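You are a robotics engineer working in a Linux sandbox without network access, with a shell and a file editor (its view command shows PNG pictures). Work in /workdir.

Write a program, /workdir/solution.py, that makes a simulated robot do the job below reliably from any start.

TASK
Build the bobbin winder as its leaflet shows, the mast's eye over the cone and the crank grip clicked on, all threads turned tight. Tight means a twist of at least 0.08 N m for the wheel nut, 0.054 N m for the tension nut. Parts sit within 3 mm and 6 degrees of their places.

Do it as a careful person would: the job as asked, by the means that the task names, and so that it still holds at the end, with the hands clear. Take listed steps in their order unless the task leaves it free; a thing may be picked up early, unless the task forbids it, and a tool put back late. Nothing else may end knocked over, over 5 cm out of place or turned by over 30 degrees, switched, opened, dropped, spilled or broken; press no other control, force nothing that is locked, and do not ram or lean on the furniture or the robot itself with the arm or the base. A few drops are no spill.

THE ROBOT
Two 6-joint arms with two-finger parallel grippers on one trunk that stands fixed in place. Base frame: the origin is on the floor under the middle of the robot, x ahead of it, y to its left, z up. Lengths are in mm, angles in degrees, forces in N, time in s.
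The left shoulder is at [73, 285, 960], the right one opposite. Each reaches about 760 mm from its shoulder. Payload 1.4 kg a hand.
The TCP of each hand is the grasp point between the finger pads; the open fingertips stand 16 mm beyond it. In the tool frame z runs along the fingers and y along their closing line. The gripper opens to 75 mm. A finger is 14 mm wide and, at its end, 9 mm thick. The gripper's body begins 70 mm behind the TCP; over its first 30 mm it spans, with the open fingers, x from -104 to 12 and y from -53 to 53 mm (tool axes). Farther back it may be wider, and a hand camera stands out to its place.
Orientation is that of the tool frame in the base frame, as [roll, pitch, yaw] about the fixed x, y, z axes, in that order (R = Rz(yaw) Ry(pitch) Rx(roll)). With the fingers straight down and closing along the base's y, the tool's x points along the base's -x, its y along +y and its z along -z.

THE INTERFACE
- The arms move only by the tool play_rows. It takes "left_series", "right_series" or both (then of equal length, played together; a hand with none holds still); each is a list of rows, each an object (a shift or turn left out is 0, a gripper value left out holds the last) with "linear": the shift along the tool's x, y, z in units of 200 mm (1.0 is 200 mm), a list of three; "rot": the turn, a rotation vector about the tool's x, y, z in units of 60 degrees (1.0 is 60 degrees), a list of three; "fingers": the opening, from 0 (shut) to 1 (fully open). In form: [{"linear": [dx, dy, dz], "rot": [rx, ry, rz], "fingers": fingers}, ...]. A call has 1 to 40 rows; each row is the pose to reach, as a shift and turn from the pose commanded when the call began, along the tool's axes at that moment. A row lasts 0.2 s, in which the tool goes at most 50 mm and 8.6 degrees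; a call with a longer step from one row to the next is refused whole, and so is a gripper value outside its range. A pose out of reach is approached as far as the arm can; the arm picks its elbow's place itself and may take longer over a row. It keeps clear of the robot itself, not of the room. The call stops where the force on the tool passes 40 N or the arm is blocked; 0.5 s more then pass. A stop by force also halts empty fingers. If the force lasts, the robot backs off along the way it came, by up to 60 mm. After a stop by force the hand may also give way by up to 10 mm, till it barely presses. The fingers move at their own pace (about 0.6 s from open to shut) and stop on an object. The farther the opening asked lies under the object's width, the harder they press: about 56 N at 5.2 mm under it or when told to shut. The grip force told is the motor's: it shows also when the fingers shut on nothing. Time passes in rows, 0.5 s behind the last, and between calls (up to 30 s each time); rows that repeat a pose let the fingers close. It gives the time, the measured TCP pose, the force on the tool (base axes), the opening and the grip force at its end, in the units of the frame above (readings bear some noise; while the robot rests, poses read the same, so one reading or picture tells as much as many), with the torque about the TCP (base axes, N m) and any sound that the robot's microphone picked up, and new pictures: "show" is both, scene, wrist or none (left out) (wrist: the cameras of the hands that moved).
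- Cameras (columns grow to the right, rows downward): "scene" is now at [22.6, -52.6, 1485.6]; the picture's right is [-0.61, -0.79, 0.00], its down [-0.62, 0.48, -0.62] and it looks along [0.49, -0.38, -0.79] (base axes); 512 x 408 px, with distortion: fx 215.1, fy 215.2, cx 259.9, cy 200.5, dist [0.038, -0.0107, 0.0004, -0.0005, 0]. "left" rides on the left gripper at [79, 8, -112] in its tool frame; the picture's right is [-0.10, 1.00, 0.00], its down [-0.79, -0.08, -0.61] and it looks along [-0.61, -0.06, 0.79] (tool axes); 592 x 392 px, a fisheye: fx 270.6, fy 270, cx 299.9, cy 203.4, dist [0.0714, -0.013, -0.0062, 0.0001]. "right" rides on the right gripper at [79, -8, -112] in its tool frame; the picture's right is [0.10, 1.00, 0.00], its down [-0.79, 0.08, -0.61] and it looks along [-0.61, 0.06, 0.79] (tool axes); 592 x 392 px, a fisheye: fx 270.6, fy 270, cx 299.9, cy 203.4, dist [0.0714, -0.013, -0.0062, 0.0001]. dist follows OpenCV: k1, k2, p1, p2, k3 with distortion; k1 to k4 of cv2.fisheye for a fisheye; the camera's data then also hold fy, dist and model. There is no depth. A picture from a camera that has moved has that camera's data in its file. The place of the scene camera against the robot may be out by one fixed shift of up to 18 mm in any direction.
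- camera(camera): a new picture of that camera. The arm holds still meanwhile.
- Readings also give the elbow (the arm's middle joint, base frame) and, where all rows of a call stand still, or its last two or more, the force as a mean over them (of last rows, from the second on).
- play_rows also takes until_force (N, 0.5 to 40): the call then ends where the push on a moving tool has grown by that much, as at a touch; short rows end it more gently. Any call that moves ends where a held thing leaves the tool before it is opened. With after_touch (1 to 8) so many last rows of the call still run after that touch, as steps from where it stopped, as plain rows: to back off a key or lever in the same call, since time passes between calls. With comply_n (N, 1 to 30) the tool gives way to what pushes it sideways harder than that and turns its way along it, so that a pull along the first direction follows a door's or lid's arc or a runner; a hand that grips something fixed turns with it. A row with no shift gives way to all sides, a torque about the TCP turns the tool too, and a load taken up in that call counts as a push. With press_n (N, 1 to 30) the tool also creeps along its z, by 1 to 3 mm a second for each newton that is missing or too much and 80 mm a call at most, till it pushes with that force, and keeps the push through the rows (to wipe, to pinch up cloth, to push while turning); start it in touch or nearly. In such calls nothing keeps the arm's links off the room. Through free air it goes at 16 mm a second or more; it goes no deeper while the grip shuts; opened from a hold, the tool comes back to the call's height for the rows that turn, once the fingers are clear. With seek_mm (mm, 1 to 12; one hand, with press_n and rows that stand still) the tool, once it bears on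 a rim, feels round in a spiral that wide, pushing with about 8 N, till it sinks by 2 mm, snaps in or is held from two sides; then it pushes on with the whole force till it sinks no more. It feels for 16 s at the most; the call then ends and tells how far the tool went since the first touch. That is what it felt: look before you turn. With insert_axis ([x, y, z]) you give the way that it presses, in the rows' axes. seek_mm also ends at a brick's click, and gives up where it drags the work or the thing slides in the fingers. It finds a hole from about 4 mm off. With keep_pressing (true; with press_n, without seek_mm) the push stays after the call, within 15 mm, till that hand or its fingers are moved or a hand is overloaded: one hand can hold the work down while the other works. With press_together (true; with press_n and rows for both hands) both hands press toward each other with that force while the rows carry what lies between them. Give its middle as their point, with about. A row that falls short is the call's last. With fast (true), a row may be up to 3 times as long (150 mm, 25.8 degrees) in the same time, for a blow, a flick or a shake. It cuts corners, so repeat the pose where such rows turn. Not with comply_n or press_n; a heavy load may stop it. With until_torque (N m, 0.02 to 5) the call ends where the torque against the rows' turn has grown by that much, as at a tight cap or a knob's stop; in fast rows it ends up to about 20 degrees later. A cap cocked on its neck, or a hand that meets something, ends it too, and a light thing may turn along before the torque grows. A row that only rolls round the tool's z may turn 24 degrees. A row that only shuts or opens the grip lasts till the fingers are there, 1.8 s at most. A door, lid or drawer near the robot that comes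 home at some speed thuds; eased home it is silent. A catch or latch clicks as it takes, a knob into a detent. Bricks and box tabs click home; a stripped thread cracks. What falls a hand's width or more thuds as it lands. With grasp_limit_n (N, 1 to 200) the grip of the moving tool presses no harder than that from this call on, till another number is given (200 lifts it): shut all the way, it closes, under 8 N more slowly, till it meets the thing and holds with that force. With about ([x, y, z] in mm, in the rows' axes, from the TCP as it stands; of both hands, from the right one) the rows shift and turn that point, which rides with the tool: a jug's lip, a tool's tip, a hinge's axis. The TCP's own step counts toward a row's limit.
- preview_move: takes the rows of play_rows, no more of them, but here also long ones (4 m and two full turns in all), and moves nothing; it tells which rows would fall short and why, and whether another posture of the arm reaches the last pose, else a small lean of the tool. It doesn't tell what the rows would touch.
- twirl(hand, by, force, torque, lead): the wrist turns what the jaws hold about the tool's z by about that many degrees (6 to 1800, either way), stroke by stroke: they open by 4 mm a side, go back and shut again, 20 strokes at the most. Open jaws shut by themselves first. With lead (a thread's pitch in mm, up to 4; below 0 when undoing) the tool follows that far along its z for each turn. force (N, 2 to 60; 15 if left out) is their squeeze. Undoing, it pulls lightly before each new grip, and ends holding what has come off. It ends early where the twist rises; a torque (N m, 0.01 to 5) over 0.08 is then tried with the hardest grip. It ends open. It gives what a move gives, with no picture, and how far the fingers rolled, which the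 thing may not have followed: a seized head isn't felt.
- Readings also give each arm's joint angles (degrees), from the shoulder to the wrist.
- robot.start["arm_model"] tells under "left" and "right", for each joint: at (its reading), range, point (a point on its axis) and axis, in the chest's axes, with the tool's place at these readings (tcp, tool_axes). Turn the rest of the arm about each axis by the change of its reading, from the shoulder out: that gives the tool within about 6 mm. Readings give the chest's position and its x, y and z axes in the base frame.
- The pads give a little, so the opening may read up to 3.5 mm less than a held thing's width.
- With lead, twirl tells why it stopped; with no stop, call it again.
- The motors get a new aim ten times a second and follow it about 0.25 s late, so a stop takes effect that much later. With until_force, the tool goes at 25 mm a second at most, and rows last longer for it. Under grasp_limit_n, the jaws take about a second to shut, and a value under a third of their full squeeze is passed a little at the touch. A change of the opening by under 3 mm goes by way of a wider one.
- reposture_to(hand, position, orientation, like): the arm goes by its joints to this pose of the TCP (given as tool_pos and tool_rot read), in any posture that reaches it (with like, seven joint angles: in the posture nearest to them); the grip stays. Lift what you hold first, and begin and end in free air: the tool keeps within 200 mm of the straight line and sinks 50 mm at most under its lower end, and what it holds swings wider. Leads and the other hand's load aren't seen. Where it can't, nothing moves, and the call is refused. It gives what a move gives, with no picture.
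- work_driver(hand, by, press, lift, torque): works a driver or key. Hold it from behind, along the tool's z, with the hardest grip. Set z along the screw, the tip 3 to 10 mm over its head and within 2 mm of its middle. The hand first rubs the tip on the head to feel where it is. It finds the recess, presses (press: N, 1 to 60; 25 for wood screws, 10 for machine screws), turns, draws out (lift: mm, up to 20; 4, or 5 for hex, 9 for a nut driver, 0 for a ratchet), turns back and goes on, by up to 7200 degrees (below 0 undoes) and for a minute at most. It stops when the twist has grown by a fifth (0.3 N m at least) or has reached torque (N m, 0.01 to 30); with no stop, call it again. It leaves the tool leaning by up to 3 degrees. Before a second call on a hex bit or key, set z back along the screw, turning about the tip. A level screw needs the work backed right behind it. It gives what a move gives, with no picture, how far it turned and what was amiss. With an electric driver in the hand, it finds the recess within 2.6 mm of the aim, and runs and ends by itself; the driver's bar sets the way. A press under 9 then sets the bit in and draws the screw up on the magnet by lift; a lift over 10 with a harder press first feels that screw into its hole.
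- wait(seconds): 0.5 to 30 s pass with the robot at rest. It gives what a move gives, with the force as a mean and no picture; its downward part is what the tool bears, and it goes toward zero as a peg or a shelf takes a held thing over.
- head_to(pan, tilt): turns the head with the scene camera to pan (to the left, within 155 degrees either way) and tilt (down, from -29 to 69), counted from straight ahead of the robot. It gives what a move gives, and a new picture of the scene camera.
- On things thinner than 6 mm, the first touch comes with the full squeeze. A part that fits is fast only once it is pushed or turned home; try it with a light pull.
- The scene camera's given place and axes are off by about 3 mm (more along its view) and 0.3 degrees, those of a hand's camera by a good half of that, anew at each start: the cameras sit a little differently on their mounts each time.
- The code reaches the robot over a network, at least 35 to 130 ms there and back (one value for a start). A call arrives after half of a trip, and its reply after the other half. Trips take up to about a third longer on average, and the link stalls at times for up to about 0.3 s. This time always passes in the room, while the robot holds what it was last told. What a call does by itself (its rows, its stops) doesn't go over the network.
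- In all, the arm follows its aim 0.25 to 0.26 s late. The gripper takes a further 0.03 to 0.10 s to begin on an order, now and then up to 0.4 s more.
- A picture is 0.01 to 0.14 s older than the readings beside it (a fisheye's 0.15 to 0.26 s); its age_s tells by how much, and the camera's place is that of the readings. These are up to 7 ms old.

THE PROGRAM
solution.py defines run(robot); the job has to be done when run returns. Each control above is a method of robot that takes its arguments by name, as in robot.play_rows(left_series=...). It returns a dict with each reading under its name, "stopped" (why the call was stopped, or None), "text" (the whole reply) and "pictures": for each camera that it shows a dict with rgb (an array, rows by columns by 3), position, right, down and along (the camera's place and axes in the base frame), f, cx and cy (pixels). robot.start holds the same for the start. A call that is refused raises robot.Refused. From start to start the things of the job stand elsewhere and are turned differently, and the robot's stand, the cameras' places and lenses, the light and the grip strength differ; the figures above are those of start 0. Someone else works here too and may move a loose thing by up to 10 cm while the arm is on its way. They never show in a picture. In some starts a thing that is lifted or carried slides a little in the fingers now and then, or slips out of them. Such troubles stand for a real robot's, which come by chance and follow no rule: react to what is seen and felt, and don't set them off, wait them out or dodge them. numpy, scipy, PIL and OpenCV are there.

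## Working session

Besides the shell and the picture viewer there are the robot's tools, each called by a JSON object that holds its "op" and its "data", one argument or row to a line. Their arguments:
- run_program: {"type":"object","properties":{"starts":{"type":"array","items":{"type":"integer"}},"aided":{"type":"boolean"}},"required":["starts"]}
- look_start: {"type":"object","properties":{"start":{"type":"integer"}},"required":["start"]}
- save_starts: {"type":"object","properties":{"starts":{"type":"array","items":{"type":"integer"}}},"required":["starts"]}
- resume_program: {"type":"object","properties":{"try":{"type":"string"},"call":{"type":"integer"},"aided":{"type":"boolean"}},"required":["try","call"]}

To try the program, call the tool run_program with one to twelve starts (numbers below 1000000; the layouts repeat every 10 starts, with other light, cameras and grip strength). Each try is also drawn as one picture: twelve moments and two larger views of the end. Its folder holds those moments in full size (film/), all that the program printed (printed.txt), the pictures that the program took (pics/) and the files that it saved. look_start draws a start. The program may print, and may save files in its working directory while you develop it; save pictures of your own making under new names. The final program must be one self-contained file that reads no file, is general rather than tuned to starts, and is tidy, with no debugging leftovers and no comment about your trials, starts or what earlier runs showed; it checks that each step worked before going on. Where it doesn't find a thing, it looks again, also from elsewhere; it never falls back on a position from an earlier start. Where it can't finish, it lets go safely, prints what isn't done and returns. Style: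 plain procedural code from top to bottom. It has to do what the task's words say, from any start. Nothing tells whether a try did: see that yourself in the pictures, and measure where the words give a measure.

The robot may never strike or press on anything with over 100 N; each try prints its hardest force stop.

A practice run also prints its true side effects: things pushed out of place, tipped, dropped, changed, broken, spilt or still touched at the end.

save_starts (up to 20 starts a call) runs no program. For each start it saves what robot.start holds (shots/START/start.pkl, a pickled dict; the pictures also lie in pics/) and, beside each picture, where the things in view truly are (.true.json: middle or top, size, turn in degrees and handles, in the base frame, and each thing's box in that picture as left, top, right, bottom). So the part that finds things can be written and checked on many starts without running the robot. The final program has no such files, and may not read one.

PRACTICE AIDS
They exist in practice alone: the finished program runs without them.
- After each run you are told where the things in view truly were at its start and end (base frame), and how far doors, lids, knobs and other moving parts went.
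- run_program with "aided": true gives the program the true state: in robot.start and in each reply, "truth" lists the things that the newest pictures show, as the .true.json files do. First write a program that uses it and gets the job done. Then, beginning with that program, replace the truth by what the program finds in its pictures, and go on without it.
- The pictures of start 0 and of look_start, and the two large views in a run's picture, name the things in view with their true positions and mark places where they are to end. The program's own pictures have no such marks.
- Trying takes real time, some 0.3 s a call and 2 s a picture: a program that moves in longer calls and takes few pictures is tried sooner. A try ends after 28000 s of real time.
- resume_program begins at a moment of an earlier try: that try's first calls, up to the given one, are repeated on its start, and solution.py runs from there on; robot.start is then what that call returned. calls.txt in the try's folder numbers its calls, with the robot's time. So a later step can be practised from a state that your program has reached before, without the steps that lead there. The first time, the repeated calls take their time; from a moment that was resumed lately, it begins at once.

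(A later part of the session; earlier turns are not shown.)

```bash
cd /workdir && cat src/d_see.py
```

```text
# ------------------------------------------------------------------ pictures

# Ridges of the +y finger that show in its hand's camera, from the pad outward.
FINGER_BACK = np.array([(5.9, 2.7, 14.7), (7.75, 6.4, -14.3), (8.4, 14.5, -35.3)])
FINGER_FRONT = np.array([(-6.4, 0, 14.7), (-17.1, 0, 2.7), (-34.6, 0, -24.3)])


def camera_pose(picture):
    left, _, right = np.linalg.svd(np.column_stack([picture["right"], picture["down"], picture["along"]]))
    return pose(left @ right, picture["position"])


def project(view, points):
    """Pixels of points that are given in the camera's frame."""
    lens, k = view.lens, view.lens["dist"]
    x, y, z = np.moveaxis(points, -1, 0)
    r = np.hypot(x, y) + 1e-9
    if lens["model"] == "fisheye":
        angle = np.minimum(np.arctan2(r, z), 1.5)
        scale = angle * np.polyval([*k[::-1], 1], angle ** 2) / r
        x, y = x * scale, y * scale
    else:
        x, y = x / np.maximum(z, r / 1.8), y / np.maximum(z, r / 1.8)
        q = x * x + y * y
        scale = np.polyval([k[4], k[1], k[0], 1], q)
        x, y = x * scale + 2 * k[2] * x * y + k[3] * (q + 2 * x * x), y * scale + k[2] * (q + 2 * y * y) + 2 * k[3] * x * y
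    return np.stack([x * lens["f"] + lens["cx"], y * lens["fy"] + lens["cy"]], -1)


def pixels(view, points):
    return project(view, apply(inv(view.T), points))


def rays(view, uv):
    """Directions in the base frame of these pixels."""
    lens = view.lens
    matrix = np.array([[lens["f"], 0, lens["cx"]], [0, lens["fy"], lens["cy"]], [0, 0, 1]])
    undistort = cv2.fisheye.undistortPoints if lens["model"] == "fisheye" else cv2.undistortPoints
    xy = undistort(np.array(uv, float).reshape(-1, 1, 2), matrix, np.array(lens["dist"], float))[:, 0]
    return unit(np.column_stack([xy, np.ones(len(xy))])) @ view.T[:3, :3].T


def at_height(view, uv, z):
    along = rays(view, uv)
    return view.T[:3, 3] + along * ((z - view.T[2, 3]) / np.minimum(along[:, 2:], -0.02))


def sample(image, uv, smooth=cv2.INTER_LINEAR):
    """The image's values at these pixels; zero outside it."""
    flat = np.reshape(uv, (-1, 2)).astype(np.float32)
    padded = np.resize(flat, (len(flat) // 1024 + 1, 1024, 2))
    values = cv2.remap(image, padded, None, smooth).reshape(-1, *image.shape[2:])
    return values[:len(flat)].reshape(np.shape(uv)[:-1] + image.shape[2:])


def shown(view, uv):
    return sample(view.open, uv, cv2.INTER_NEAREST) > 0


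def mount(hand, fault=None):
    """The camera's pose in the tool frame."""
    arm = job.arms[hand]
    return arm.mount @ motion((arm.fault if fault is None else fault)[..., 6:12])


def eye_of(view, fault=None):
    return tool_at(view.hand, view.q + bend(view.hand, view.q, view.play, fault), fault) @ mount(view.hand, fault)


def slopes_of(image):
    logs = cv2.GaussianBlur(np.log(image.astype(np.float32) + 20), (0, 0), 0.9)
    return cv2.Sobel(logs, -1, 1, 0) / 8, cv2.Sobel(logs, -1, 0, 1) / 8


def only_orange(view):
    """The view of how orange things are, in which light and shade make no edges."""
    r, _, b = np.moveaxis(view.rgb.astype(np.float32), 2, 0)
    image = np.dstack([60 + 250 * np.clip((r - b) / (r + b + 15), 0, 0.75), 150 + 0 * r, 150 + 0 * r])
    return Record(**{**vars(view), "rgb": image, "slopes": slopes_of(image)})


def view_of(picture, hand=None):
    """A picture with its camera's pose and a mask of the pixels that the hand leaves open."""
    lens = {key: picture[key] for key in ("f", "fy", "cx", "cy", "dist", "model")}
    view = Record(rgb=picture["rgb"], slopes=slopes_of(picture["rgb"]), lens=lens, hand=hand, T=camera_pose(picture), maps={}, lines=None)
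    view.open = np.zeros(view.rgb.shape[:2], np.uint8)
    view.open[3:-3, 3:-3] = 1
    if hand:
        arm = job.arms[hand]
        view.q, view.play, view.width = arm.q, arm.play, arm.width
        view.T = eye_of(view)
        rows, columns = np.indices(view.open.shape)
        view.open[np.hypot(columns - lens["cx"], rows - lens["cy"]) > 300] = 0
        hidden = np.zeros_like(view.open)
        hidden[272:, 125:475] = 1
        outline = np.vstack([[(6, 0, 15)], FINGER_BACK, [(8, 23, -48), (8, 26, -66), (-20, 20, -75), (-60, 0, -62)], FINGER_FRONT[::-1]])
        for side in (1, -1):
            finger = (outline + [0, arm.width / 2, 0]) * [1, side, 1]
            cv2.fillPoly(hidden, [project(view, apply(inv(mount(hand)), finger)).round().astype(np.int32)], 1)
        view.open[cv2.dilate(hidden, np.ones((5, 5), np.uint8)) > 0] = 0
    return view


def look(hand):
    return view_of(job.robot.camera(camera=hand)["pictures"][hand], hand)


# ------------------------------------------------------------------ outlines

def circuit(s, gap):
    """Centres and outward directions of points round a solid."""
    a, b = s.half
    count = max(4, int(np.pi / 2 * s.r.max() / gap)) if s.r.max() > 1 else 1
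    corners = np.array([(a, b), (-a, b), (-a, -b), (a, -b), (a, b)])
    centres, angles = [], []
    for k in range(4):
        straight = int(np.ceil(norm(corners[k + 1] - corners[k]) / gap))
        share = np.r_[np.zeros(count), (np.arange(straight) + 0.5) / max(straight, 1)]
        centres.append(corners[k] + share[:, None] * (corners[k + 1] - corners[k]))
        angles.append((k + np.r_[(np.arange(count) + 0.5) / count, np.ones(straight)]) * np.pi / 2)
    centres, angles = np.vstack(centres), np.concatenate(angles)
    return np.column_stack([centres, 0 * angles]), np.column_stack([np.cos(angles), np.sin(angles), 0 * angles])


def solid_edges(s, eye, gap):
    """Rows of place, tangent, outward direction and weight (1 for the outline, 0.5 for a ridge)."""
    eye = apply(inv(s.T), eye)
    centres, out = circuit(s, gap)
    r, z = np.r_[s.bore, s.r, s.bore, s.bore], np.r_[s.z[0], s.z, s.z[-1], s.z[0]]
    dr, dz = np.diff(r), np.diff(z)
    length = np.hypot(dr, dz) + 1e-9
    nr, nz = dz / length, -dr / length
    facing = nr[:, None] * (np.sum((eye - centres) * out, 1) - r[:-1, None]) + nz[:, None] * (eye[2] - z[:-1, None])
    rows = []
    for i in range(1, len(r) - (1 if s.bore else 2)):
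        below, above = facing[i - 1] > 0, facing[i] > 0
        if dr[i - 1] * dz[i] - dz[i - 1] * dr[i] > 0:
            sharp = nr[i - 1] * nr[i] + nz[i - 1] * nz[i] < 0.75
            rows.append(np.column_stack([centres + r[i] * out + z[i] * UP, np.cross(UP, out),
                                         unit((nr[i - 1] + nr[i]) * out + (nz[i - 1] + nz[i]) * UP),
                                         np.where(below != above, 1, 0.5)])[(below != above) | (below & sharp)])
    corner = abs(out[:, :2]).min(1) > 1e-6
    for i in np.flatnonzero(dz[:len(r) - 3] > 1.5):
        before, after = np.roll(facing[i], 1), np.roll(facing[i], -1)
        lines = [(out[k], centres[k], 0.5) for k in np.flatnonzero(corner & (before > 0) & (after > 0) & (r[i] < 1))]
        for k in np.flatnonzero((facing[i] > 0) != (after > 0)):
            share, j = facing[i, k] / (facing[i, k] - after[k]), (k + 1) % len(out)
            lines.append((unit(out[k] + share * (out[j] - out[k])), centres[k if corner[k] else j], 1))
        for side, centre, weight in lines:
            count = int(length[i] / gap) + 1
            along = (np.arange(count)[:, None] + 0.5) / count
            rest = np.r_[unit(dr[i] * side + dz[i] * UP), nr[i] * side + nz[i] * UP, weight]
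            rows.append(np.column_stack([centre + (r[i] + along * dr[i]) * side + (z[i] + along * dz[i]) * UP, np.tile(rest, (count, 1))]))
    E = np.vstack(rows)
    return np.column_stack([apply(s.T, E[:, :3]), E[:, 3:6] @ s.T[:3, :3].T, E[:, 6:9] @ s.T[:3, :3].T, E[:, 9]])


def hides(s, points, eye, grow=0.0):
    """Which points the solid hides from the eye."""
    back = inv(s.T)
    points = apply(back, points)
    way = apply(back, eye) - points
    way[abs(way) < 1e-6] = 1e-6
    wide = s.half + s.r.max() + grow
    a, b = (np.r_[-wide, s.z[0] - grow] - points) / way, (np.r_[wide, s.z[-1] + grow] - points) / way
    enter, leave = np.maximum(np.minimum(a, b).max(1), 0), np.minimum(np.maximum(a, b).min(1), 1)
    hit = leave > enter
    if hit.any():
        share = enter[hit, None] + (leave - enter)[hit, None] * (np.arange(24) + 0.5) / 24
        inside = points[hit, None] + share[..., None] * way[hit, None]
        radius = norm(np.maximum(abs(inside[..., :2]) - s.half, 0), axis=-1)
        hit[hit] = ((radius < np.interp(inside[..., 2], s.z, s.r) + grow) & (radius >= s.bore - grow)).any(1)
    return hit


def outline(view, shape, T, cover=()):
    """The edges of a shape at T that neither it nor the solids in cover hide, in the shape's frame."""
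    eye = apply(inv(T), view.T[:3, 3])
    gap = np.clip(norm(eye) / 130, 1, 3)
    E = np.vstack([solid_edges(s, eye, gap * (2.5 if s.half.max() > 20 else 1)) for s in shape if s.shows])
    for s in shape:
        E = E[~hides(s, E[:, :3] + 0.3 * E[:, 6:9] + 0.3 * unit(eye - E[:, :3]), eye)]
    for s in cover:
        E = E[~hides(s, apply(T, E[:, :3] + 2.5 * unit(eye - E[:, :3])), view.T[:3, 3], 0.8)]
    return E


def in_picture(view, E, T):
    """Pixels and outward normals of edge points."""
    seen = inv(view.T) @ T
    uv, ahead, outside = project(view, apply(seen, E[:, :3] + 0.1 * np.array([0 * E[:, :3], E[:, 3:6], E[:, 6:9]])))
    normal = unit(ahead - uv)[:, ::-1] * [1, -1]
    return uv, normal * np.where(np.sum(normal * (outside - uv), 1) < 0, -1, 1)[:, None]


def nearest_edges(image, uv, normal, reach):
    """Distance along each normal to the likeliest edge in the picture, and that edge's contrast."""
    offsets = np.arange(-reach - 1, reach + 1.01, 0.5)
    colours = sample(image, uv[:, None] + offsets[:, None] * normal[:, None], cv2.INTER_CUBIC)
    slope = norm(colours[:, 2:] - colours[:, :-2], axis=2)
    contrast = (slope / (colours[:, 1:-1].mean(2) + 25))[:, 1:-1]
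    contrast = contrast * ((slope[:, 1:-1] >= slope[:, :-2]) & (slope[:, 1:-1] > slope[:, 2:]))
    best = np.argmax(np.clip(contrast, 0, 0.15) ** 0.5 * np.exp(-0.5 * (offsets[2:-2] / (0.6 * reach)) ** 2), 1)
    i = np.arange(len(uv))
    a, b, c = slope[i, best], slope[i, best + 1], slope[i, best + 2]
    return offsets[best + 2] + 0.25 * np.clip((a - c) / np.minimum(a - 2 * b + c, -1e-6), -1, 1), contrast[i, best]


def fit_edges(view, edges_at, T, spread, reaches, expected=None):
    """Fits edges to the picture from the pose T on. spread is the doubt about the expected pose.

    Gives the pose, what the picture tells about it (info), the share of edges that were met
    (score) and their number.
    """
    image, expected, grown = view.rgb.astype(np.float32), T if expected is None else expected, 0.0
    prior = np.zeros((7, 7))
    prior[:6, :6], prior[6, 6] = inv(spread) if np.ndim(spread) == 2 else np.diag(1 / np.square(spread)), 1 / 0.3 ** 2
    for reach in reaches:
        E, uv, normal = edges_at(T)
        if len(E) < 8:
            return Record(T=expected, info=np.zeros((6, 6)), score=0.0, count=0, view=view)
        offset, contrast = nearest_edges(image, uv, normal, reach)
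        offset = offset - grown
        met = np.clip(contrast / 0.06, 0, 1) ** 2 / (1 + (offset / (0.3 * reach + 0.2)) ** 2) ** 2
        moved = project(view, apply(inv(view.T) @ T, E[:, :3] + 0.05 * np.eye(3)[:, None]))
        slopes = np.sum((moved - uv) * normal, -1).T / 0.05
        J = np.column_stack([np.radians(np.cross(E[:, :3], slopes)), slopes, np.ones(len(E))])
        weight = met * E[:, 9] / (0.45 * reach) ** 2
        info = J.T @ (J * weight[:, None])
        step = np.linalg.solve(info + prior, J.T @ (weight * offset) - prior @ np.r_[step_of(inv(expected) @ T), grown])
        T, grown = T @ motion(step[:6]), grown + step[6]
    info = info[:6, :6] - np.outer(info[6, :6], info[6, :6]) / (info[6, 6] + prior[6, 6])
    return Record(T=T, info=info, score=np.average(met, weights=E[:, 9]), count=len(E), view=view)


def visible_edges(view, shape, T, cover):
    E = outline(view, shape, T, cover)
    uv, normal = in_picture(view, E, T)
    keep = shown(view, uv)
    return E[keep], uv[keep], normal[keep]


def outline_strength(view, shape, T, poses, cover):
    """How strongly the picture shows the outline that the shape has at T, when it is moved to each of these poses."""
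    E, _, normal = visible_edges(view, shape, T, cover)
    if len(E) <= 8:
        return np.zeros(len(poses))
    some = slice(None, None, len(E) // 110 + 1)
    places = pixels(view, apply(poses, E[some, :3]))
    across = sample(view.slopes[0], places) * normal[some, :1] + sample(view.slopes[1], places) * normal[some, 1:]
    return (np.minimum(norm(across, axis=-1), 0.1) * shown(view, places)) @ E[some, 9] / E[some, 9].sum()


def fit(view, shape, T, spread, search=0.0, cover=(), guesses=(np.eye(4),)):
    """Fits a shape that is expected at T. Each guess about it is first shifted by up to search mm on the level."""
    starts, distance = [(0, T)], norm(T[:3, 3] - view.T[:3, 3])
    reaches = (7, 5, 4, 3, 3, 2, 2) if len(guesses) > 1 else (4, 3, 3, 2, 2)
    if shape is SHAPES["cone"] and norm((T - view.T)[:2, 3]) > 0.35 * distance:
        view, shape, reaches = only_orange(view), WINDING, (9, 6, 4, 3, 2, 2)
    if search:
        grid = np.arange(0, search + 0.1, distance / 200)
        grid = np.r_[-grid[:0:-1], grid]
        shifts = np.stack(np.meshgrid(grid, grid, [0]), -1).reshape(-1, 3)
        for start in T @ np.array(guesses):
            scores = outline_strength(view, shape, start, pose(place=shifts) @ start, cover)
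            scores *= 1 - 0.2 * (norm(shifts, axis=1) / search) ** 2
            for _ in range(max(3 // len(guesses), 1) if scores.any() else 0):
                best = shifts[np.argmax(scores)]
                starts.append((scores.max(), shift(*best) @ start))
                scores[norm(shifts - best, axis=1) < distance / 70] = 0
    starts.sort(key=lambda start: -start[0])
    return max((fit_edges(view, lambda at: visible_edges(view, shape, at, cover), start, spread, reaches, T)
                for rating, start in starts[:4] if rating >= 0.8 * starts[0][0]), key=lambda found: found.score)


def leaning(views, shape, T, most, cover):
    """The pose T, leaned about its foot by up to most degrees to where the pictures show the shape best."""
    tips = np.stack(np.meshgrid(*[np.linspace(-1, 1, 25)] * 2), -1).reshape(-1, 2)
    tips = tips[norm(tips, axis=1) <= 1]
    poses = T @ motion(np.pad(most * tips, ((0, 0), (0, 4))))
    scores = sum(outline_strength(view, shape, T, poses, cover) for view in views)
    return poses[np.argmax((scores + 0.001) * (1 - 0.1 * norm(tips, axis=1)))]


def fit_fingers(view):
    rows = []
    for ridge, out in ((FINGER_BACK, (0, 1, 0)), (FINGER_FRONT, (-1, -1, 0))):
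        for a, b in zip(ridge, ridge[1:]):
            points = a + np.linspace(0.08, 0.92, 12)[:, None] * (b - a) + [0, view.width / 2, 0]
            rows.append(np.column_stack([points, np.tile(np.r_[unit(b - a), out, 1], (12, 1))]))
    E = np.vstack(rows)
    E = np.vstack([E, E * [1, -1, 1, 1, -1, 1, 1, -1, 1, 1]])
    return fit_edges(view, lambda at: (E, *in_picture(view, E, at)), view.T @ inv(mount(view.hand)),
                     (0.3, 0.3, 0.3, 2, 2, 2), (8, 6, 4, 3, 2, 2))


# ------------------------------------------------------------------ calibration

def remember(found, site=None):
    """Keeps a fit for the calibration: of a thing that stands at this site, or of the hand's own fingers."""
    view = found.view
    doubt = np.array([0.15, 0.15, 0.15, 0.6, 0.6, 0.6] if site else [0.1, 0.1, 0.1, 0.5, 0.5, 0.5])
    weight = found.info - found.info @ np.linalg.solve(found.info + np.diag(doubt ** -2), found.info)
    job.sightings.append(Record(hand=view.hand, q=view.q, play=view.play, seen=inv(view.T) @ found.T,
                                weight=weight, site=site, slopes=None))


def sighting_miss(s, fault):
    if s.site is None:
        return step_of(mount(s.hand, fault) @ s.seen)
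    return step_of(inv(s.site.T) @ eye_of(s, fault) @ s.seen)


def calibrate():
    """Adjusts both arms' faults, and the sites, to all sightings."""
    sites, size = list({id(s.site): s.site for s in job.sightings if s.site}.values()), len(USUAL_FAULT)
    column = {id(site): 2 * size + 3 * i for i, site in enumerate(sites)}
    prior = np.r_[np.tile(FAULT_SPREAD, 2), np.full(3 * len(sites), 30.0)] ** -2
    for _ in range(3):
        info = np.diag(prior)
        pull = prior * np.concatenate([USUAL_FAULT - job.arms[hand].fault for hand in HANDS] + [np.zeros(3 * len(sites))])
        for s in job.sightings:
            fault = job.arms[s.hand].fault
            miss = sighting_miss(s, fault)
            if s.slopes is None:
                s.slopes = (sighting_miss(s, fault + 0.01 * np.eye(size)) - miss).T / 0.01
            J, used = s.slopes, size * HANDS.index(s.hand) + np.arange(size)
            if s.site:
                J, used = np.column_stack([J, -np.eye(6)[:, 2:5]]), np.r_[used, column[id(s.site)] + np.arange(3)]
            weight = s.weight / (1 + miss @ s.weight @ miss / 20)
            info[np.ix_(used, used)] += J.T @ weight @ J
            pull[used] -= J.T @ weight @ miss
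        step = np.linalg.solve(info, pull)
        for i, hand in enumerate(HANDS):
            job.arms[hand].fault = job.arms[hand].fault + step[size * i:size * (i + 1)]
        for site in sites:
            site.T = site.T @ motion(np.r_[0, 0, step[column[id(site)]:][:3], 0])
```

```bash
cd /workdir && cat src/e_room.py
```

```text
# ------------------------------------------------------------------ the room

LEAFLET_WIDTH, LEAFLET_LEAN = 416.0, 20.0
LEAFLET = [solid([(0.1, 0), (0.1, 312)], at=turn("y", LEAFLET_LEAN) @ shift(1.5, 0, 0), half=(1.5, LEAFLET_WIDTH / 2))]
TRUNK = [(box((-250, -400, 800), (165, 400, 855)), 8.0)] + [
    (solid([(55, -110), (55, 40)], at=shift(*shoulder(hand))), 8.0) for hand in HANDS]


def flat_map(view, frame, xs, ys):
    """The picture laid on a grid in the frame's xy plane, as log colours; NaN where it shows nothing."""
    x, y = np.meshgrid(xs, ys, indexing="ij")
    uv = pixels(view, apply(frame, np.stack([x, y, 0 * x], -1)))
    return np.where(shown(view, uv)[..., None], np.log(sample(view.rgb, uv).astype(np.float32) + 10), np.nan)


def band(grey, rows, columns):
    """For each cell, the mean over a rectangle that is given relative to it."""
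    mean = cv2.blur(grey, (columns[1] - columns[0], rows[1] - rows[0]))
    return np.roll(mean, (-(rows[0] + rows[1]) // 2, -(columns[0] + columns[1]) // 2), (0, 1))


def best_place(view, centre, yaws, reach, rate, z=0.0):
    """The level pose round centre that rate likes best; rate gets a grey map with cells of 4 mm."""
    grid, best = np.arange(-reach - 300, reach + 300, 4.0), (-np.inf, None)
    for yaw in yaws:
        frame = shift(centre[0], centre[1], TABLE) @ turn("z", yaw)
        grey = flat_map(view, frame @ shift(0, 0, z), grid, grid).mean(2)
        scores = rate(np.nan_to_num(grey, nan=np.nanmedian(grey)).astype(np.float32))[75:-75, 75:-75]
        i, j = np.unravel_index(np.argmax(scores), scores.shape)
        if scores[i, j] > best[0]:
            best = scores[i, j], frame @ shift(grid[i + 75], grid[j + 75], 0)
    return best


def rate_base(grey):
    """A dark, even plate of 260 x 100 mm with something lighter on all sides."""
    inside = np.maximum.reduce([band(grey, (a, a + 15), (-10, 10)) for a in (-30, -15, 0, 15)])
    sides = [band(grey, (a, a + 28), c) for a in (-28, 0) for c in ((-19, -15), (15, 19))]
    sides += [band(grey, r, (-10, 10)) for r in ((-39, -35), (35, 39))]
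    steps = np.minimum(np.array(sides) - inside, 0.5)
    return steps.mean(0) + steps.min(0)


def rate_leaflet(grey):
    """The light foot of the leaflet, with the darker table before it."""
    steps = [band(grey, (0, 3), (c, c + 26)) - band(grey, (-3, 0), (c, c + 26)) for c in range(-52, 52, 26)]
    return np.minimum(steps, 0.7).mean(0)


def centre_leaflet(view, leaflet):
    """Shifts the leaflet along its foot to where its two sides show."""
    ys, half = np.arange(-340, 340, 2.0), int(LEAFLET_WIDTH / 4)
    grey = flat_map(view, leaflet @ turn("y", LEAFLET_LEAN - 90), np.arange(10, 150, 4.0), ys).mean(2)
    rise = np.clip(np.nan_to_num(grey[:, 4:] - grey[:, :-4]), -0.5, 0.5).sum(0)
    return leaflet @ shift(0, ys[half + 2:][np.argmax(rise[:-2 * half] - rise[2 * half:])], 0)


def find_tape(view):
    """The bench's frame: on the rightmost yellow tape, with x along it and away from the robot."""
    ys, found = np.arange(-700, 500, 3.0), []
    for yaw in np.arange(-85, 85, 1.0):
        r, g, b = np.moveaxis(flat_map(view, turn("z", yaw) @ shift(0, 0, TABLE), np.arange(200, 900, 8.0), ys), 2, 0)
        yellow = np.nan_to_num(g - b - abs(r - g))
        ridge = np.clip(yellow - np.maximum(np.roll(yellow, 5, 1), np.roll(yellow, -5, 1)), -0.02, 0.25).mean(0)
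        found += [(score, yaw, y) for score, y in zip(np.convolve(ridge, [0.25, 0.5, 0.25], "same"), ys) if score > 0.02]
    score, yaw, y = max(found, default=(0, 0, 0))
    score, yaw, y = max([f for f in found if f[0] > 0.6 * score and f[2] < y - 300] or [(score, yaw, y)])
    return score, turn("z", yaw) @ shift(0, y, TABLE)


def find_bench(view):
    """The poses of the bench (level with the leaflet's foot), the leaflet and the base, or None."""
    tape_score, bench = find_tape(view)
    yaw = heading(bench[:3, 0])
    leaflet_score, leaflet = max((best_place(view, apply(bench, (x, -250, 0)), yaw + np.arange(-7, 8), 100, rate_leaflet)
                                  for x in (550, 700, 850)), key=lambda found: found[0])
    leaflet = centre_leaflet(view, leaflet)
    bench = bench @ shift((inv(bench) @ leaflet)[0, 3], 0, 0)
    _, base = best_place(view, apply(bench, (-170, -220, 0)), range(0, 180, 5), 140, rate_base, 15)
    base_score, base = best_place(view, base[:3, 3], heading(base[:3, 0]) + np.arange(-4, 5), 16, rate_base, 15)
    return (bench, leaflet, base) if tape_score > 0.04 and leaflet_score > 0.3 and base_score > 0.25 else None


def find_wall(views, bench):
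    """How far right of the tape the table meets the side wall."""
    ys, steps = np.arange(-650, -550, 2.0), 0
    for view in views:
        grey = flat_map(view, bench, np.arange(-380, 120, 5.0), ys).mean(2)
        steps = steps + np.clip(np.nan_to_num(np.roll(grey, 3, 1) - np.roll(grey, -3, 1)), -0.3, 0.3).sum(0)
    return -ys[4:-4][np.argmax(np.convolve(steps, np.ones(5), "same")[4:-4])]


def set_room(bench, leaflet, wall, doubt):
    """Notes the fixed obstacles, each with a padding for the doubt about its place."""
    job.bench, job.leaflet, job.wall = bench, leaflet, wall
    other_leaflet = [solid([(0.1, 0), (0.1, 312)], at=turn("y", LEAFLET_LEAN) @ shift(1.5, 380, 0), half=(1.5, 300))]
    job.room = [(box((-400, -1200, 700), (1500, 1200, TABLE)), 0.0), *TRUNK,
                (placed([box((-1500, -wall - 200, -100), (900, -wall, 900))], bench)[0], doubt),
                (placed(LEAFLET, leaflet)[0], doubt), (placed(other_leaflet, bench)[0], 22.0)]


def sight_gaps(eyes, target, slabs):
    """How narrowly the line from each eye to the target passes the obstacles."""
    share = np.linspace(0.1, 0.88, 20)[:, None]
    return clearance(eyes[..., None, :] + share * (target - eyes[..., None, :]), np.zeros(20), slabs, 15.0).min(-1)


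def viewpoints(hand, target, distances, parked=True, aside=60):
    """Free tool poses from which the hand's camera shows the target above the fingers."""
    distance, tilt, yaw = (a.ravel() for a in np.meshgrid(distances, range(-30, 50, 10), range(-aside, aside + 1, 15)))
    middle = apply(job.arms[hand].mount, unit(np.array([0, -0.38, 1])) * distance[:, None])
    tools = shift(*target) @ pointing(heading(target - shoulder(hand)) + yaw, tilt) @ pose(place=-middle)
    tools = tools[gaps_at(hand, tools, 75, obstacles(hand, parked=parked), load_of(hand)).min(-1) > 25]
    return tools[sight_gaps((tools @ mount(hand))[:, :3, 3], target, slabs_of(TRUNK)) > 0] if len(tools) else tools


def rate_views(hand, target, distance, before, skip, steepness):
    """Viewpoints and their costs: best from this distance, this steeply, and not as in the pictures before."""
    tools = viewpoints(hand, target, distance * np.array([1, 1.2, 1.5, 1.9]))
    if not len(tools):
        return tools, np.zeros(0)
    eyes = (tools @ mount(hand))[:, :3, 3]
    away = unit(eyes - target)
    cost = norm(eyes - target, axis=1) / distance + 1.2 * abs(steepness - away[:, 2]) + (joints_for(hand, tools)[:, 5] / 130) ** 2
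    cost += np.maximum(10 - sight_gaps(eyes, target, obstacles(skip=skip, room=False)), 0) / 8
    for view in before:
        cost += np.maximum(0.7 - norm(away - unit(view.T[:3, 3] - target), axis=1), 0) * 2
    return tools, cost + job.rng.uniform(0, 0.15 * job.attempt, len(cost))


def look_at(target, distance, hands=HANDS, before=(), skip=(), steepness=1.0):
    """A picture of the target from the hand that sees it best."""
    options = [(cost + 0.15 * is_parked(hand), hand, T) for hand in hands
               for T, cost in zip(*rate_views(hand, target, distance, before, skip, steepness))]
    if not options:
        raise Trouble("no hand can look at that place")
    _, hand, T = min(options, key=lambda option: option[0])
    travel(hand, T, None if job.arms[hand].holds else 75)
    return look(hand)


def scan_bench():
    """Pictures that cover the bench between the leaflet, the wall and the other kit."""
    targets = [apply(job.bench, (x, y, 10)) for y, xs in zip(np.linspace(30, 110 - job.wall, 3), [(-130, -320), (-320, -130), (-70, -300)])
               for x in xs]
    return [look_at(target, 270) for target in targets]


def others(thing, near, reach=260):
    """The solids of the other things round a place."""
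    return [s for t in job.things if t is not thing and t.T is not None and norm(where(t)[:2, 3] - near[:2]) < reach
            for s in placed(t.shape, where(t))]


def sight_base(view, search=0.0, keep=True):
    """Fits the base in a picture, widening the search as needed, and keeps a good fit for the calibration."""
    base, cover = job.base, others(job.base, job.base.T[:3, 3])
    found = fit(view, base.shape, base.T, (0.6, 0.6, 0.6, 3, 3, 2), 0, cover)
    if search > 0 or found.score < 0.55 and found.count > 70:
        guesses = ([np.eye(4)] if not search else turn("z", np.arange(-24, 25, 3)) if search > 60 else
                   [turn("z", a) @ shift(0, 0, z) for a in (-6, -3, 0, 3, 6) for z in (-12, 0, 12)])
        again = fit(view, base.shape, base.T, (3, 3, 4, 30, 30, 12), search or 8, cover if search < 60 else (), guesses)
        found = again if again.score > found.score + 0.02 else found
    found.good = found.score > 0.5 and found.count > 70
    if found.good and keep:
        remember(found, base)
    return found


def where(thing):
    for hand, arm in job.arms.items():
        if arm.holds is thing:
            return tool(hand) @ thing.in_hand
    return thing.T


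def calibrate_arm(hand):
    """Looks at the base from several sides; gives the pictures."""
    spots, views, been = viewpoints(hand, job.base.T[:3, 3], (230, 300, 380, 470)), [], []
    if not len(spots):
        return views
    distance = norm(spots[:, :3, 3] - job.base.T[:3, 3], axis=1)
    distance, joints = distance + job.rng.uniform(0, 60 * job.attempt, len(spots)), joints_for(hand, spots)
    been.append(np.argmin(abs(distance - 220) + 3 * abs(joints[:, 5]) + abs(lean(spots) - 170)))
    for _ in range(5):
        been.append(np.argmax(norm(joints[:, None] - joints[been], axis=2).min(1) - 0.15 * distance))
    for spot in spots[been[:1] + sorted(been[1:], key=lambda i: joints[i, 5])]:
        travel(hand, spot, 75)
        view = look(hand)
        fingers = fit_fingers(view)
        if fingers.score > 0.45:
            remember(fingers)
        known = sum(s.hand == hand and s.site is job.base for s in job.sightings)
        if not any(s.site for s in job.sightings):
            job.base.T = max((job.base.T @ turn("z", a) for a in (0, 180)),
                             key=lambda T: fit(view, job.base.shape, T, (3, 3, 4, 30, 30, 10), 45).score)
        sight_base(view, 45 if known < 2 else 20)
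        calibrate()
        views.append(view)
    return views


def new_thing(kind, T=None):
    thing = Record(kind=kind, shape=SHAPES[kind], T=T, doubt=None, seat=None, done=False, turning=None, missed=[])
    job.things.append(thing)
    return thing


def wake(robot):
    """Takes over the robot's start readings and draws both arms back."""
    vars(job).clear()
    vars(job).update(robot=robot, things=[], sightings=[], heard=[], room=TRUNK, unknown=[], attempt=0, rng=np.random.default_rng(0), arms={
        hand: Record(q=None, aim=None, play=0.0, fault=USUAL_FAULT, holds=None) for hand in HANDS})
    note_readings(robot.start)
    for hand, arm in job.arms.items():
        arm.mount = inv(arm.aim) @ camera_pose(robot.start["pictures"][hand])
    for hand in HANDS:
        take_over(hand)
    for hand in HANDS:
        slide(hand, parking(hand), 25)


def survey_room():
    """Finds the bench and the base with the head camera, then calibrates both arms on the base."""
    first, job.things, job.sightings = job.robot.start["head pan, tilt"][0], [], []
    for pan, tilt in ((first, 55), (first - 20, 50), (first + 20, 50), (0, 45)):
        scene = view_of(call("head_to", pan=pan, tilt=tilt)["pictures"]["scene"])
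        found = find_bench(scene)
        if found:
            break
    else:
        raise Trouble("the bench and the winder's base were not found")
    bench, leaflet, base = found
    wall = find_wall([scene], bench)
    set_room(bench, leaflet, wall, 25.0)
    job.base, views = new_thing("base", base), []
    job.unknown = [(placed([box((-430, -wall, 0), (0, 150, 80))], bench)[0], 0.0)]
    for hand in sorted(HANDS, key=lambda h: norm(shoulder(h) - base[:3, 3])):
        views += calibrate_arm(hand)[:1]
    for view in scan_bench():
        sight_base(view, 20)
        views.append(view)
    calibrate()
    for view in views:
        view.T = eye_of(view)
    offset = shift(*(job.base.T - base)[:3, 3])
    set_room(offset @ bench, offset @ leaflet, find_wall(views, offset @ bench), 7.0)
    return views
```

```bash
cd /workdir && cat src/f_find.py
```

```text
# ------------------------------------------------------------------ finding the parts

def on_bench(points, margin=0.0):
    """Which points lie over the part of the bench where the winder's parts can be."""
    x, y = np.moveaxis(apply(inv(job.bench), points)[..., :2], -1, 0)
    return (x > -430 + margin) & (x < 200) & (y > margin - job.wall) & (y < 160 - margin) & (
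        apply(inv(job.leaflet), points)[..., 0] < 200 * (y < (inv(job.bench) @ job.leaflet)[1, 3] - LEAFLET_WIDTH / 2) - margin)


def tints(view):
    """For each pixel, how much lighter, redder and yellower than the table it is."""
    if not hasattr(view, "tints"):
        r, g, b = np.moveaxis(np.log(view.rgb.astype(np.float32) + 10), 2, 0)
        image = np.dstack([(r + g + b) / 3, r - g, g - b])
        uv = np.stack(np.meshgrid(np.arange(4, image.shape[1], 8.0), np.arange(4, image.shape[0], 8.0)), -1)
        table = shown(view, uv) & on_bench(at_height(view, uv, TABLE), 15).reshape(uv.shape[:2])
        cells = sample(image, uv)
        usual = np.median(cells[table if table.sum() > 20 else shown(view, uv)], 0)
        plain = (table & np.all(abs(cells - usual) < (0.35, 0.06, 0.06), -1)).astype(np.float32)
        light = cv2.GaussianBlur(plain * (cells[..., 0] - usual[0]), (0, 0), 4) / (cv2.GaussianBlur(plain, (0, 0), 4) + 0.02)
        view.tints = image - usual
        view.tints[..., 0] -= cv2.resize(light, image.shape[1::-1])
    return view.tints


def silhouette(view, shape, T, cover):
    """Pixels that a shape at T covers, and the solids in cover leave open."""
    corners = pixels(view, np.vstack([apply(s.T, np.array([(x, y, z) for x in (-1, 1) for y in (-1, 1) for z in s.z[[0, -1]]])
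                                            * np.r_[s.half + s.r.max(), 1]) for s in placed(shape, T)]))
    low, high = corners.min(0), corners.max(0)
    step = max(np.sqrt(np.prod(high - low) / 500), 0.7)
    uv = np.stack(np.meshgrid(np.arange(low[0], high[0], step), np.arange(low[1], high[1], step)), -1).reshape(-1, 2)
    uv = uv[shown(view, uv)] if len(uv) else uv
    if len(uv) < 10:
        return uv[:0]
    eye, along = view.T[:3, 3], rays(view, uv)
    covered = np.any([hides(s, eye + 1000 * along, eye) for s in placed(shape, T)], 0)
    for s in cover:
        covered &= ~hides(s, eye + (norm(T[:3, 3] - eye) - 12) * along, eye)
    return uv[covered]


def likeness(tint, kind):
    """How well pixels match the colour of this kind of thing, from 0 to 1."""
    light, red, yellow = LOOKS[kind]
    hue = np.exp(-0.5 * ((tint[..., 1] - red) ** 2 + (tint[..., 2] - yellow) ** 2) / (0.05 + 0.22 * np.hypot(red, yellow)) ** 2)
    return hue * np.clip(tint[..., 0] / light, 0, 1) if light else hue


def sharpness(view, points):
    """How well a picture shows these points; zero where it doesn't."""
    eye = view.T[:3, 3]
    over_trunk = eye[0] + (points[..., 0] - eye[0]) * (eye[2] - 855) / (eye[2] - points[..., 2]) < 172
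    return shown(view, pixels(view, points)) * ~(over_trunk & (eye[2] > 855)) * (200 / norm(points - eye, axis=-1)) ** 3


def best_views(views, point, count):
    rated = sorted(((sharpness(view, point + [(0, 0, 0), (12, 0, 0), (-12, 0, 0), (0, 12, 0), (0, -12, 0)]).min(), i)
                    for i, view in enumerate(views)), reverse=True)
    return [views[i] for rate, i in rated[:count] if rate > 0.15 * rated[0][0]]


def blur_of(view, thing):
    """The doubt about the camera's own pose, as it bears on a thing in the picture."""
    return np.diag(np.repeat([0.3, 0.5 + norm(thing.T[:3, 3] - view.T[:3, 3]) / 200], 3) ** 2)


def fit_thing(view, thing, search=0.0):
    cover = others(thing, thing.T[:3, 3])
    found = fit(view, thing.shape, thing.T, thing.doubt + blur_of(view, thing), search, cover)
    covered = silhouette(view, thing.shape, found.T, cover)
    found.colour = likeness(sample(tints(view), covered), thing.kind).mean() if len(covered) else 0.0
    found.good = found.score > 0.42 and found.colour > 0.15
    return found


def sight(view, thing, search=0.0):
    """Fits a thing in a picture; a good fit corrects its pose and narrows the doubt about it."""
    found, blur = fit_thing(view, thing, search), blur_of(view, thing)
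    if found.good:
        weight = found.info - found.info @ np.linalg.solve(found.info + inv(blur), found.info)
        thing.T = thing.T @ motion(thing.doubt @ np.linalg.solve(thing.doubt + blur, step_of(inv(thing.T) @ found.T)))
        thing.doubt = inv(inv(thing.doubt) + weight)
    return found


def suppose(thing, T, across, tipping=0.3, high=0.3):
    """Takes a thing to be at T, give or take so many mm across, degrees of tipping and mm in height."""
    round_ = lean(T) < 20 and thing.kind not in ("board", "block", "wheel", "mast")
    frame = np.kron(np.eye(2), T[:3, :3])
    thing.T, thing.doubt = T, frame.T @ np.diag(np.square([tipping, tipping, 0.3 if round_ else 3, across, across, high])) @ frame


def middle_of(thing):
    return apply(thing.T, (-12, -8, 90) if thing.kind == "mast" else (0, 0, thing.shape[0].z[-1] / 2))


CELL = 2.0
BENCH_GRID = np.stack(np.meshgrid(np.arange(-450, 200, CELL), np.arange(-640, 180, CELL), [0], indexing="ij"), -1)[:, :, 0]


def bench_map(views, kind, height):
    """Points of the bench at this height, and how much all pictures together show this kind's colour there."""
    points = apply(job.bench, BENCH_GRID + height * UP)
    total, weights = np.zeros(points.shape[:2]), np.full(points.shape[:2], 0.01)
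    for view in views:
        if height not in view.maps:
            view.maps[height] = pixels(view, points).astype(np.float32), sharpness(view, points).astype(np.float16)
        uv, weight = view.maps[height]
        total += weight * cv2.remap(likeness(tints(view), kind).astype(np.float32), uv, None, cv2.INTER_LINEAR)
        weights += weight
    return points, (total / weights).astype(np.float32)


def patches(views, kind, height, half, radius, count, taken):
    """Level poses, best first, of patches of this kind's colour that have the form of a rounded slab."""
    points, like = bench_map(views, kind, height)
    side = np.arange(-int((max(half) + radius + 14) / CELL), int((max(half) + radius + 14) / CELL) + 1) * CELL
    cells, yaws, scores = np.stack(np.meshgrid(side, side, indexing="ij"), -1), np.arange(0, 180, min(180, 330 / (max(half) + 1e-9))), []
    for yaw in yaws:
        out = norm(np.maximum(abs(cells @ turn("z", yaw)[:2, :2]) - half, 0), axis=-1) - radius
        inside, around = out < 0, (out > 4) & (out < 12)
        scores.append(cv2.filter2D(like, -1, (inside / inside.sum() - 1.3 * around / around.sum()).astype(np.float32)))
    best, found = np.max(scores, 0) * on_bench(points) * np.exp(-(np.maximum(BENCH_GRID[..., 1] - 20, 0) / 70) ** 2), []
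    for thing in taken:
        s = placed(thing.shape, thing.T)[0]
        best[norm(np.maximum(abs(apply(inv(s.T), points))[..., :2] - s.half, 0), axis=-1) < s.r.max() + 3] = 0
    while len(found) < count and best.max() > 0.04:
        i, j = np.unravel_index(np.argmax(best), best.shape)
        yaw = heading(job.bench[:3, 0]) + yaws[np.argmax([score[i, j] for score in scores])]
        found.append((best[i, j], shift(*points[i, j, :2], TABLE) @ turn("z", yaw)))
        best[norm(points - points[i, j], axis=-1) < radius + max(half) + 10] = 0
    return found


def judge(views, thing, search):
    """A guess: how well the thing, as it is supposed to be, explains its best pictures, and its fitted pose."""
    fits = [sight(view, thing, search) for view in best_views(views, middle_of(thing), 3)]
    return Record(rating=sum(found.score + 0.25 * found.colour for found in fits) * 1.1 / (len(fits) + 0.4), T=thing.T, doubt=thing.doubt)


def upright(thing):
    return thing.T is not None and lean(thing.T) < 20


def first(kind):
    return next((thing for thing in job.things if thing.kind == kind and thing.T is not None), None)


def turn_to_crank(views, wheel, within=180):
    """Turns the wheel's pose to where the light top of its crank pin shows; tells whether it showed."""
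    poses, light = wheel.T @ turn("z", np.arange(-within, within, 1.5)), 0
    tops, views = apply(poses, [(*CRANK, CRANK_TOP)])[:, 0], best_views(views, wheel.T[:3, 3], 3)
    beside = [apply(poses @ turn("z", angle), [(*CRANK, CRANK_TOP)])[:, 0] for angle in (-10, 10)]
    cover = others(wheel, wheel.T[:3, 3]) + placed(wheel.shape[:1], wheel.T)
    for view in views:
        tint = cv2.GaussianBlur(tints(view), (0, 0), 1.2)
        top, rim = sample(tint, pixels(view, tops)), sample(tint, pixels(view, np.array(beside))).mean(0)
        free = shown(view, pixels(view, tops)) & ~np.any([hides(s, tops, view.T[:3, 3], 2) for s in cover], 0)
        light = light + free * (top[:, 0] - rim[:, 0] - 0.3 * abs(top[:, 1]) + 0.3 * rim[:, 1]) / len(views)
    if np.max(light) < 0.3:
        return False
    found = fit(views[0], wheel.shape[1:], poses[np.argmax(light)], (0.05, 0.05, 0.05, 1.5, 1.5, 0.1), 1.5, cover)
    wheel.T = found.T if found.score > 0.35 and len(views) == 1 else poses[np.argmax(light)]
    return found.score > 0.35


def guess_upright(views, thing):
    """Guesses about a thing that stands on the table or on one of the board's stands."""
    body, board = thing.shape[0], first("board")
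    taken = [t for t in job.things if t is not thing and upright(t) and (t is not board or LOOKS[thing.kind] == WOOD)]
    found, guesses = patches(views, thing.kind, 6 * round(min(0.6 * body.z[-1], 24) / 6), body.half, body.r.max(), 9, taken), []
    places = [(strength, T) for strength, T in found if strength > 0.25 * found[0][0]]
    if body.half.any():
        places = [(strength, T @ turn("z", yaw)) for strength, T in places[:4] for yaw in (0, -8, 8, -16, 16)]
    if board and thing.kind in ("washer", "disc"):
        places += [(0.8, T) for T in board.T @ shift(np.array([-60, 0, 60]), 0, STAND)
                   if all(norm((T - t.T)[:2, 3]) > 15 for t in taken)]
    for strength, T in places:
        suppose(thing, T, 7)
        if thing.kind == "wheel":
            judge(views, thing, 16)
            turn_to_crank(views, thing)
            suppose(thing, thing.T, 4)
        guesses.append(judge(views, thing, 6 + 0.3 * max(body.r.max(), body.z[-1] / 2, body.half.min())))
        guesses[-1].rating += 0.25 * strength
    return guesses


def guess_rod(views, rod):
    """Guesses about the rod in either end of its block, where it may lean."""
    block = first("block")
    guesses = []
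    for T in block.T @ shift(np.array([-25, 25]), 0, 6) if block else ():
        suppose(rod, leaning(best_views(views, apply(T, 42 * UP), 3), rod.shape, T, 9, others(rod, T[:3, 3])), 1.5, 1.5)
        guesses.append(judge(views, rod, 3))
        guesses[-1].rating += 0.1
    return guesses


def ridge(views, starts, ends, radius):
    """How clearly the pictures show a thin bar between each start and end."""
    total = np.zeros(starts.shape[:-1])
    for view in views:
        points = starts[..., None, :] + np.linspace(0.1, 0.9, 14)[:, None] * (ends - starts)[..., None, :]
        across = unit(np.cross((ends - starts)[..., None, :], points - view.T[:3, 3]))
        uv = pixels(view, points)
        step = pixels(view, points + across) - uv
        reach = radius + 2 / norm(step, axis=-1, keepdims=True)
        middle, left, right = (sample(tints(view), uv + side * reach * step) for side in (0, 1, -1))
        contrast = np.minimum(norm(middle - left, axis=-1), norm(middle - right, axis=-1)) - 2 * abs(middle[..., 1:]).max(-1) * 0.2
        total = total + (np.clip(contrast, 0, 0.3) * shown(view, uv)).mean(-1)
    return total / max(len(views), 1) / 0.3


def rate_mast(views, poses):
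    """How clearly the pictures show the mast's black foot, its stem and its arm in these poses (rows)."""
    foot, neck, bend, eye = np.moveaxis(apply(poses, [(0, 0, 0), (0, 0, MAST_FOOT), (0, 0, MAST_TOP), (*MAST_EYE, MAST_TOP)]), 1, 0)
    along = apply(poses, np.array([3, 8, 15, 22, 29, 36, 41, -11, -8, 52, 55])[:, None] * UP)
    black = sum(likeness(sample(tints(view), pixels(view, along)), "tyre") for view in views) / len(views)
    sunk = np.maximum(TABLE + 2 - np.minimum(np.minimum(foot[:, 2], bend[:, 2]), eye[:, 2]), 0) / 20 + (eye[:, 2] - TABLE) / 1000
    return np.column_stack([0.5 * ridge(views, foot, neck, 5) + 0.8 * (black[:, :7].mean(1) - black[:, 7:].mean(1)),
                            ridge(views, neck, bend, 2), ridge(views, bend, eye, 2) - sunk])


def polish_mast(views, mast, T):
    """A list with the guess that comes of nudging this pose of the mast, or an empty one."""
    near = best_views(views, apply(T, (0, 0, 90)), 4)
    for size in (1, 0.7, 0.4) if near else ():
        nudges = motion(job.rng.normal(0, size, (300, 6)) * (1.2, 1.2, 4, 1.5, 1.5, 2) * (np.arange(300) > 0)[:, None])
        tried = T @ shift(0, 0, 60) @ nudges @ shift(0, 0, -60)
        shows = rate_mast(near, tried)
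        T, shows = tried[np.argmax(shows.sum(1))], shows[np.argmax(shows.sum(1))]
    if not near or shows.min() < 0.15 or not on_bench(apply(T, [(0, 0, 20), (0, 0, MAST_TOP)]), -15).all():
        return []
    suppose(mast, T, 2, 2, 1.5)
    guess = judge(views, mast, 0)
    solids = obstacles(skip=[mast], room=False) + slabs_of([(placed(LEAFLET, job.leaflet)[0], 9.0)])
    sunk = -clearance(part_balls(placed(mast.shape, guess.T))[:, None, :3], np.zeros(1), solids).min(-1)
    guess.rating = 0.75 * guess.rating + 0.25 * shows.min() + 0.3 * shows.mean() - 0.5 * np.clip(sunk / 5, 0, 1).mean()
    return [guess]


def guess_arm(views, mast, stem, reach):
    """Guesses about a mast whose stem lies along the z axis of this pose, shifted by up to reach."""
    roll, along = (a.ravel() for a in np.meshgrid(np.arange(0, 360, 4.0), np.linspace(-reach, reach, 13)))
    poses, near, guesses = stem @ shift(0, 0, along) @ turn("z", roll), best_views(views, apply(stem, (0, 0, 90)), 4), []
    shows = rate_mast(near, poses).sum(1) if near else None
    for _ in range(3) if near else ():
        guesses += polish_mast(views, mast, poses[np.argmax(shows)])
        shows[abs(wrap(roll - roll[np.argmax(shows)])) < 30] = -9
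    return guesses


def thin_lines(view):
    """The strengths and ends of the clearest thin grey lines in a picture, as if they lay on the base's plate."""
    grid, lines = np.arange(-225, 226, 1.5), []
    frame = shift(*at_height(view, [(view.lens["cx"], 100)], TABLE)[0]) @ shift(0, 0, PLATE)
    colours = flat_map(view, frame, grid, grid)
    colours[~on_bench(apply(frame, np.stack(np.meshgrid(grid, grid, [0], indexing="ij"), -1)[:, :, 0]), 8)] = np.nan
    for yaw in range(0, 180, 2):
        turned = cv2.warpAffine(colours, cv2.getRotationMatrix2D((150, 150), -yaw, 1), (301, 301), borderValue=(np.nan,) * 3)
        left, right = (turned - np.roll(turned, side, 1) for side in (3, -3))
        contrast = np.minimum(abs(left.mean(2)), abs(right.mean(2))) * (left.mean(2) * right.mean(2) > 0) - np.ptp(left + right, axis=2) / 2
        strength = cv2.blur(np.clip(np.nan_to_num(contrast), 0, 0.3), (1, 53))
        i, j = np.unravel_index(np.argmax(strength), strength.shape)
        lines.append((strength[i, j], apply(frame @ turn("z", yaw), [(grid[i] + end, grid[j], 0) for end in (-40, 40)])))
    return [line for k, line in enumerate(lines) if line[0] >= max(lines[(k + near) % 90][0] for near in range(-5, 6))]


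def guess_by_wire(views, mast):
    """Guesses about a mast whose foot doesn't show, as on the dark base: a picture gives its stem's line, the others its height."""
    for view in views:
        view.lines = view.lines or thin_lines(view)
    heights, stems = np.stack(np.meshgrid(*[np.arange(2, 70, 2.0)] * 2), -1).reshape(-1, 2, 1), []
    for _, ends, view in sorted([(*line, view) for view in views for line in view.lines], key=lambda line: -line[0])[:12]:
        up = view.T[:3, 3] - ends
        low, high = np.moveaxis(ends + up / up[:, 2:] * (heights - PLATE), 1, 0)
        shows = ridge(best_views(views, ends.mean(0), 4), low, high, 2) - heights.sum(1)[:, 0] / 2000
        stems.append((shows.max(), (low + high)[np.argmax(shows)] / 2, unit(high - low)[np.argmax(shows)]))
    guesses, tried = [], []
    for _, middle, way in sorted(stems, key=lambda stem: -stem[0]):
        if len(tried) < 2 and all(norm(np.cross(middle - known, way)) > 8 for known in tried):
            tried.append(middle)
            for sign in (1, -1):
                guesses += guess_arm(views, mast, shift(*middle) @ aligned(UP, sign * way) @ shift(0, 0, -100), 30)
    return guesses


def guess_mast(views, mast):
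    """Guesses about the lying mast: first its black foot, then its stem, then its arm."""
    guesses, taken = [], [t for t in job.things if t is not mast and upright(t) and t.kind not in ("block", "rod")]
    for _, foot in patches(views, "tyre", 6, np.array([16.0, 0.0]), 4.5, 5, taken):
        yaw, rise, side = (a.ravel() for a in np.meshgrid(np.r_[-13:14, 167:194], np.arange(-2, 13, 2.0), (-2, 0, 2)))
        poses = foot @ turn("z", yaw) @ shift(0, side, 5) @ turn("y", 90 - rise) @ shift(0, 0, -MAST_FOOT / 2)
        stems = ridge(best_views(views, foot[:3, 3], 4), *np.moveaxis(apply(poses, [(0, 0, MAST_FOOT), (0, 0, MAST_TOP)]), 1, 0), 2)
        if stems.max() > 0.15:
            guesses += guess_arm(views, mast, poses[np.argmax(stems - rise / 300)], 12)
    return guesses + (guess_by_wire(views, mast) if job.attempt and all(guess.rating < 0.9 for guess in guesses) else [])


def guesses_about(views, thing):
    """Guesses about a thing, best first; one beyond the tape is likelier to be a part of the other kit."""
    guesses = {"mast": guess_mast, "rod": guess_rod}.get(thing.kind, guess_upright)(views, thing)
    thing.T = None
    return sorted(guesses, key=lambda guess: np.clip((inv(job.bench) @ guess.T)[1, 3] / 400, 0, 0.2) - guess.rating)


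def find(views, thing):
    """Finds a thing in these pictures; where they leave a doubt, it adds closer ones of the likeliest places."""
    checked = []
    for _ in range(6):
        guesses = guesses_about(views, thing)
        if not guesses:
            return False
        best = guesses[0]
        rival = max([g.rating for g in guesses if norm((g.T - best.T) @ (-30, 0, 0, 1) if thing.kind == "mast" else (g.T - best.T)[:3, 3]) > 15
                     and thing.kind != "disc"], default=0)
        unchecked = [g for g in guesses if all(norm((g.T - T)[:3, 3]) > 25 for T in checked)]
        if best.rating > max(0.8, rival + 0.2) or best.rating > 0.7 and not any(g is best for g in unchecked):
            thing.T, thing.doubt = best.T, best.doubt
            return True
        if not unchecked:
            return False
        thing.T = unchecked[0].T
        checked.append(thing.T)
        views.append(look_at(middle_of(thing), 200, before=best_views(views, middle_of(thing), 1), skip=[thing]))
    thing.T = None
    return False


def find_parts(views):
    """Finds the plainest things first, since they tell where the others can't be."""
    for kind in ("wheel", "cone", "board", "block", "rod", "washer", "disc", "disc", "seat", "crank grip", "bobbin",
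                 "tension nut", "tyre", "wheel nut", "mast", "spindle", "spring"):
        find(views, new_thing(kind))
```

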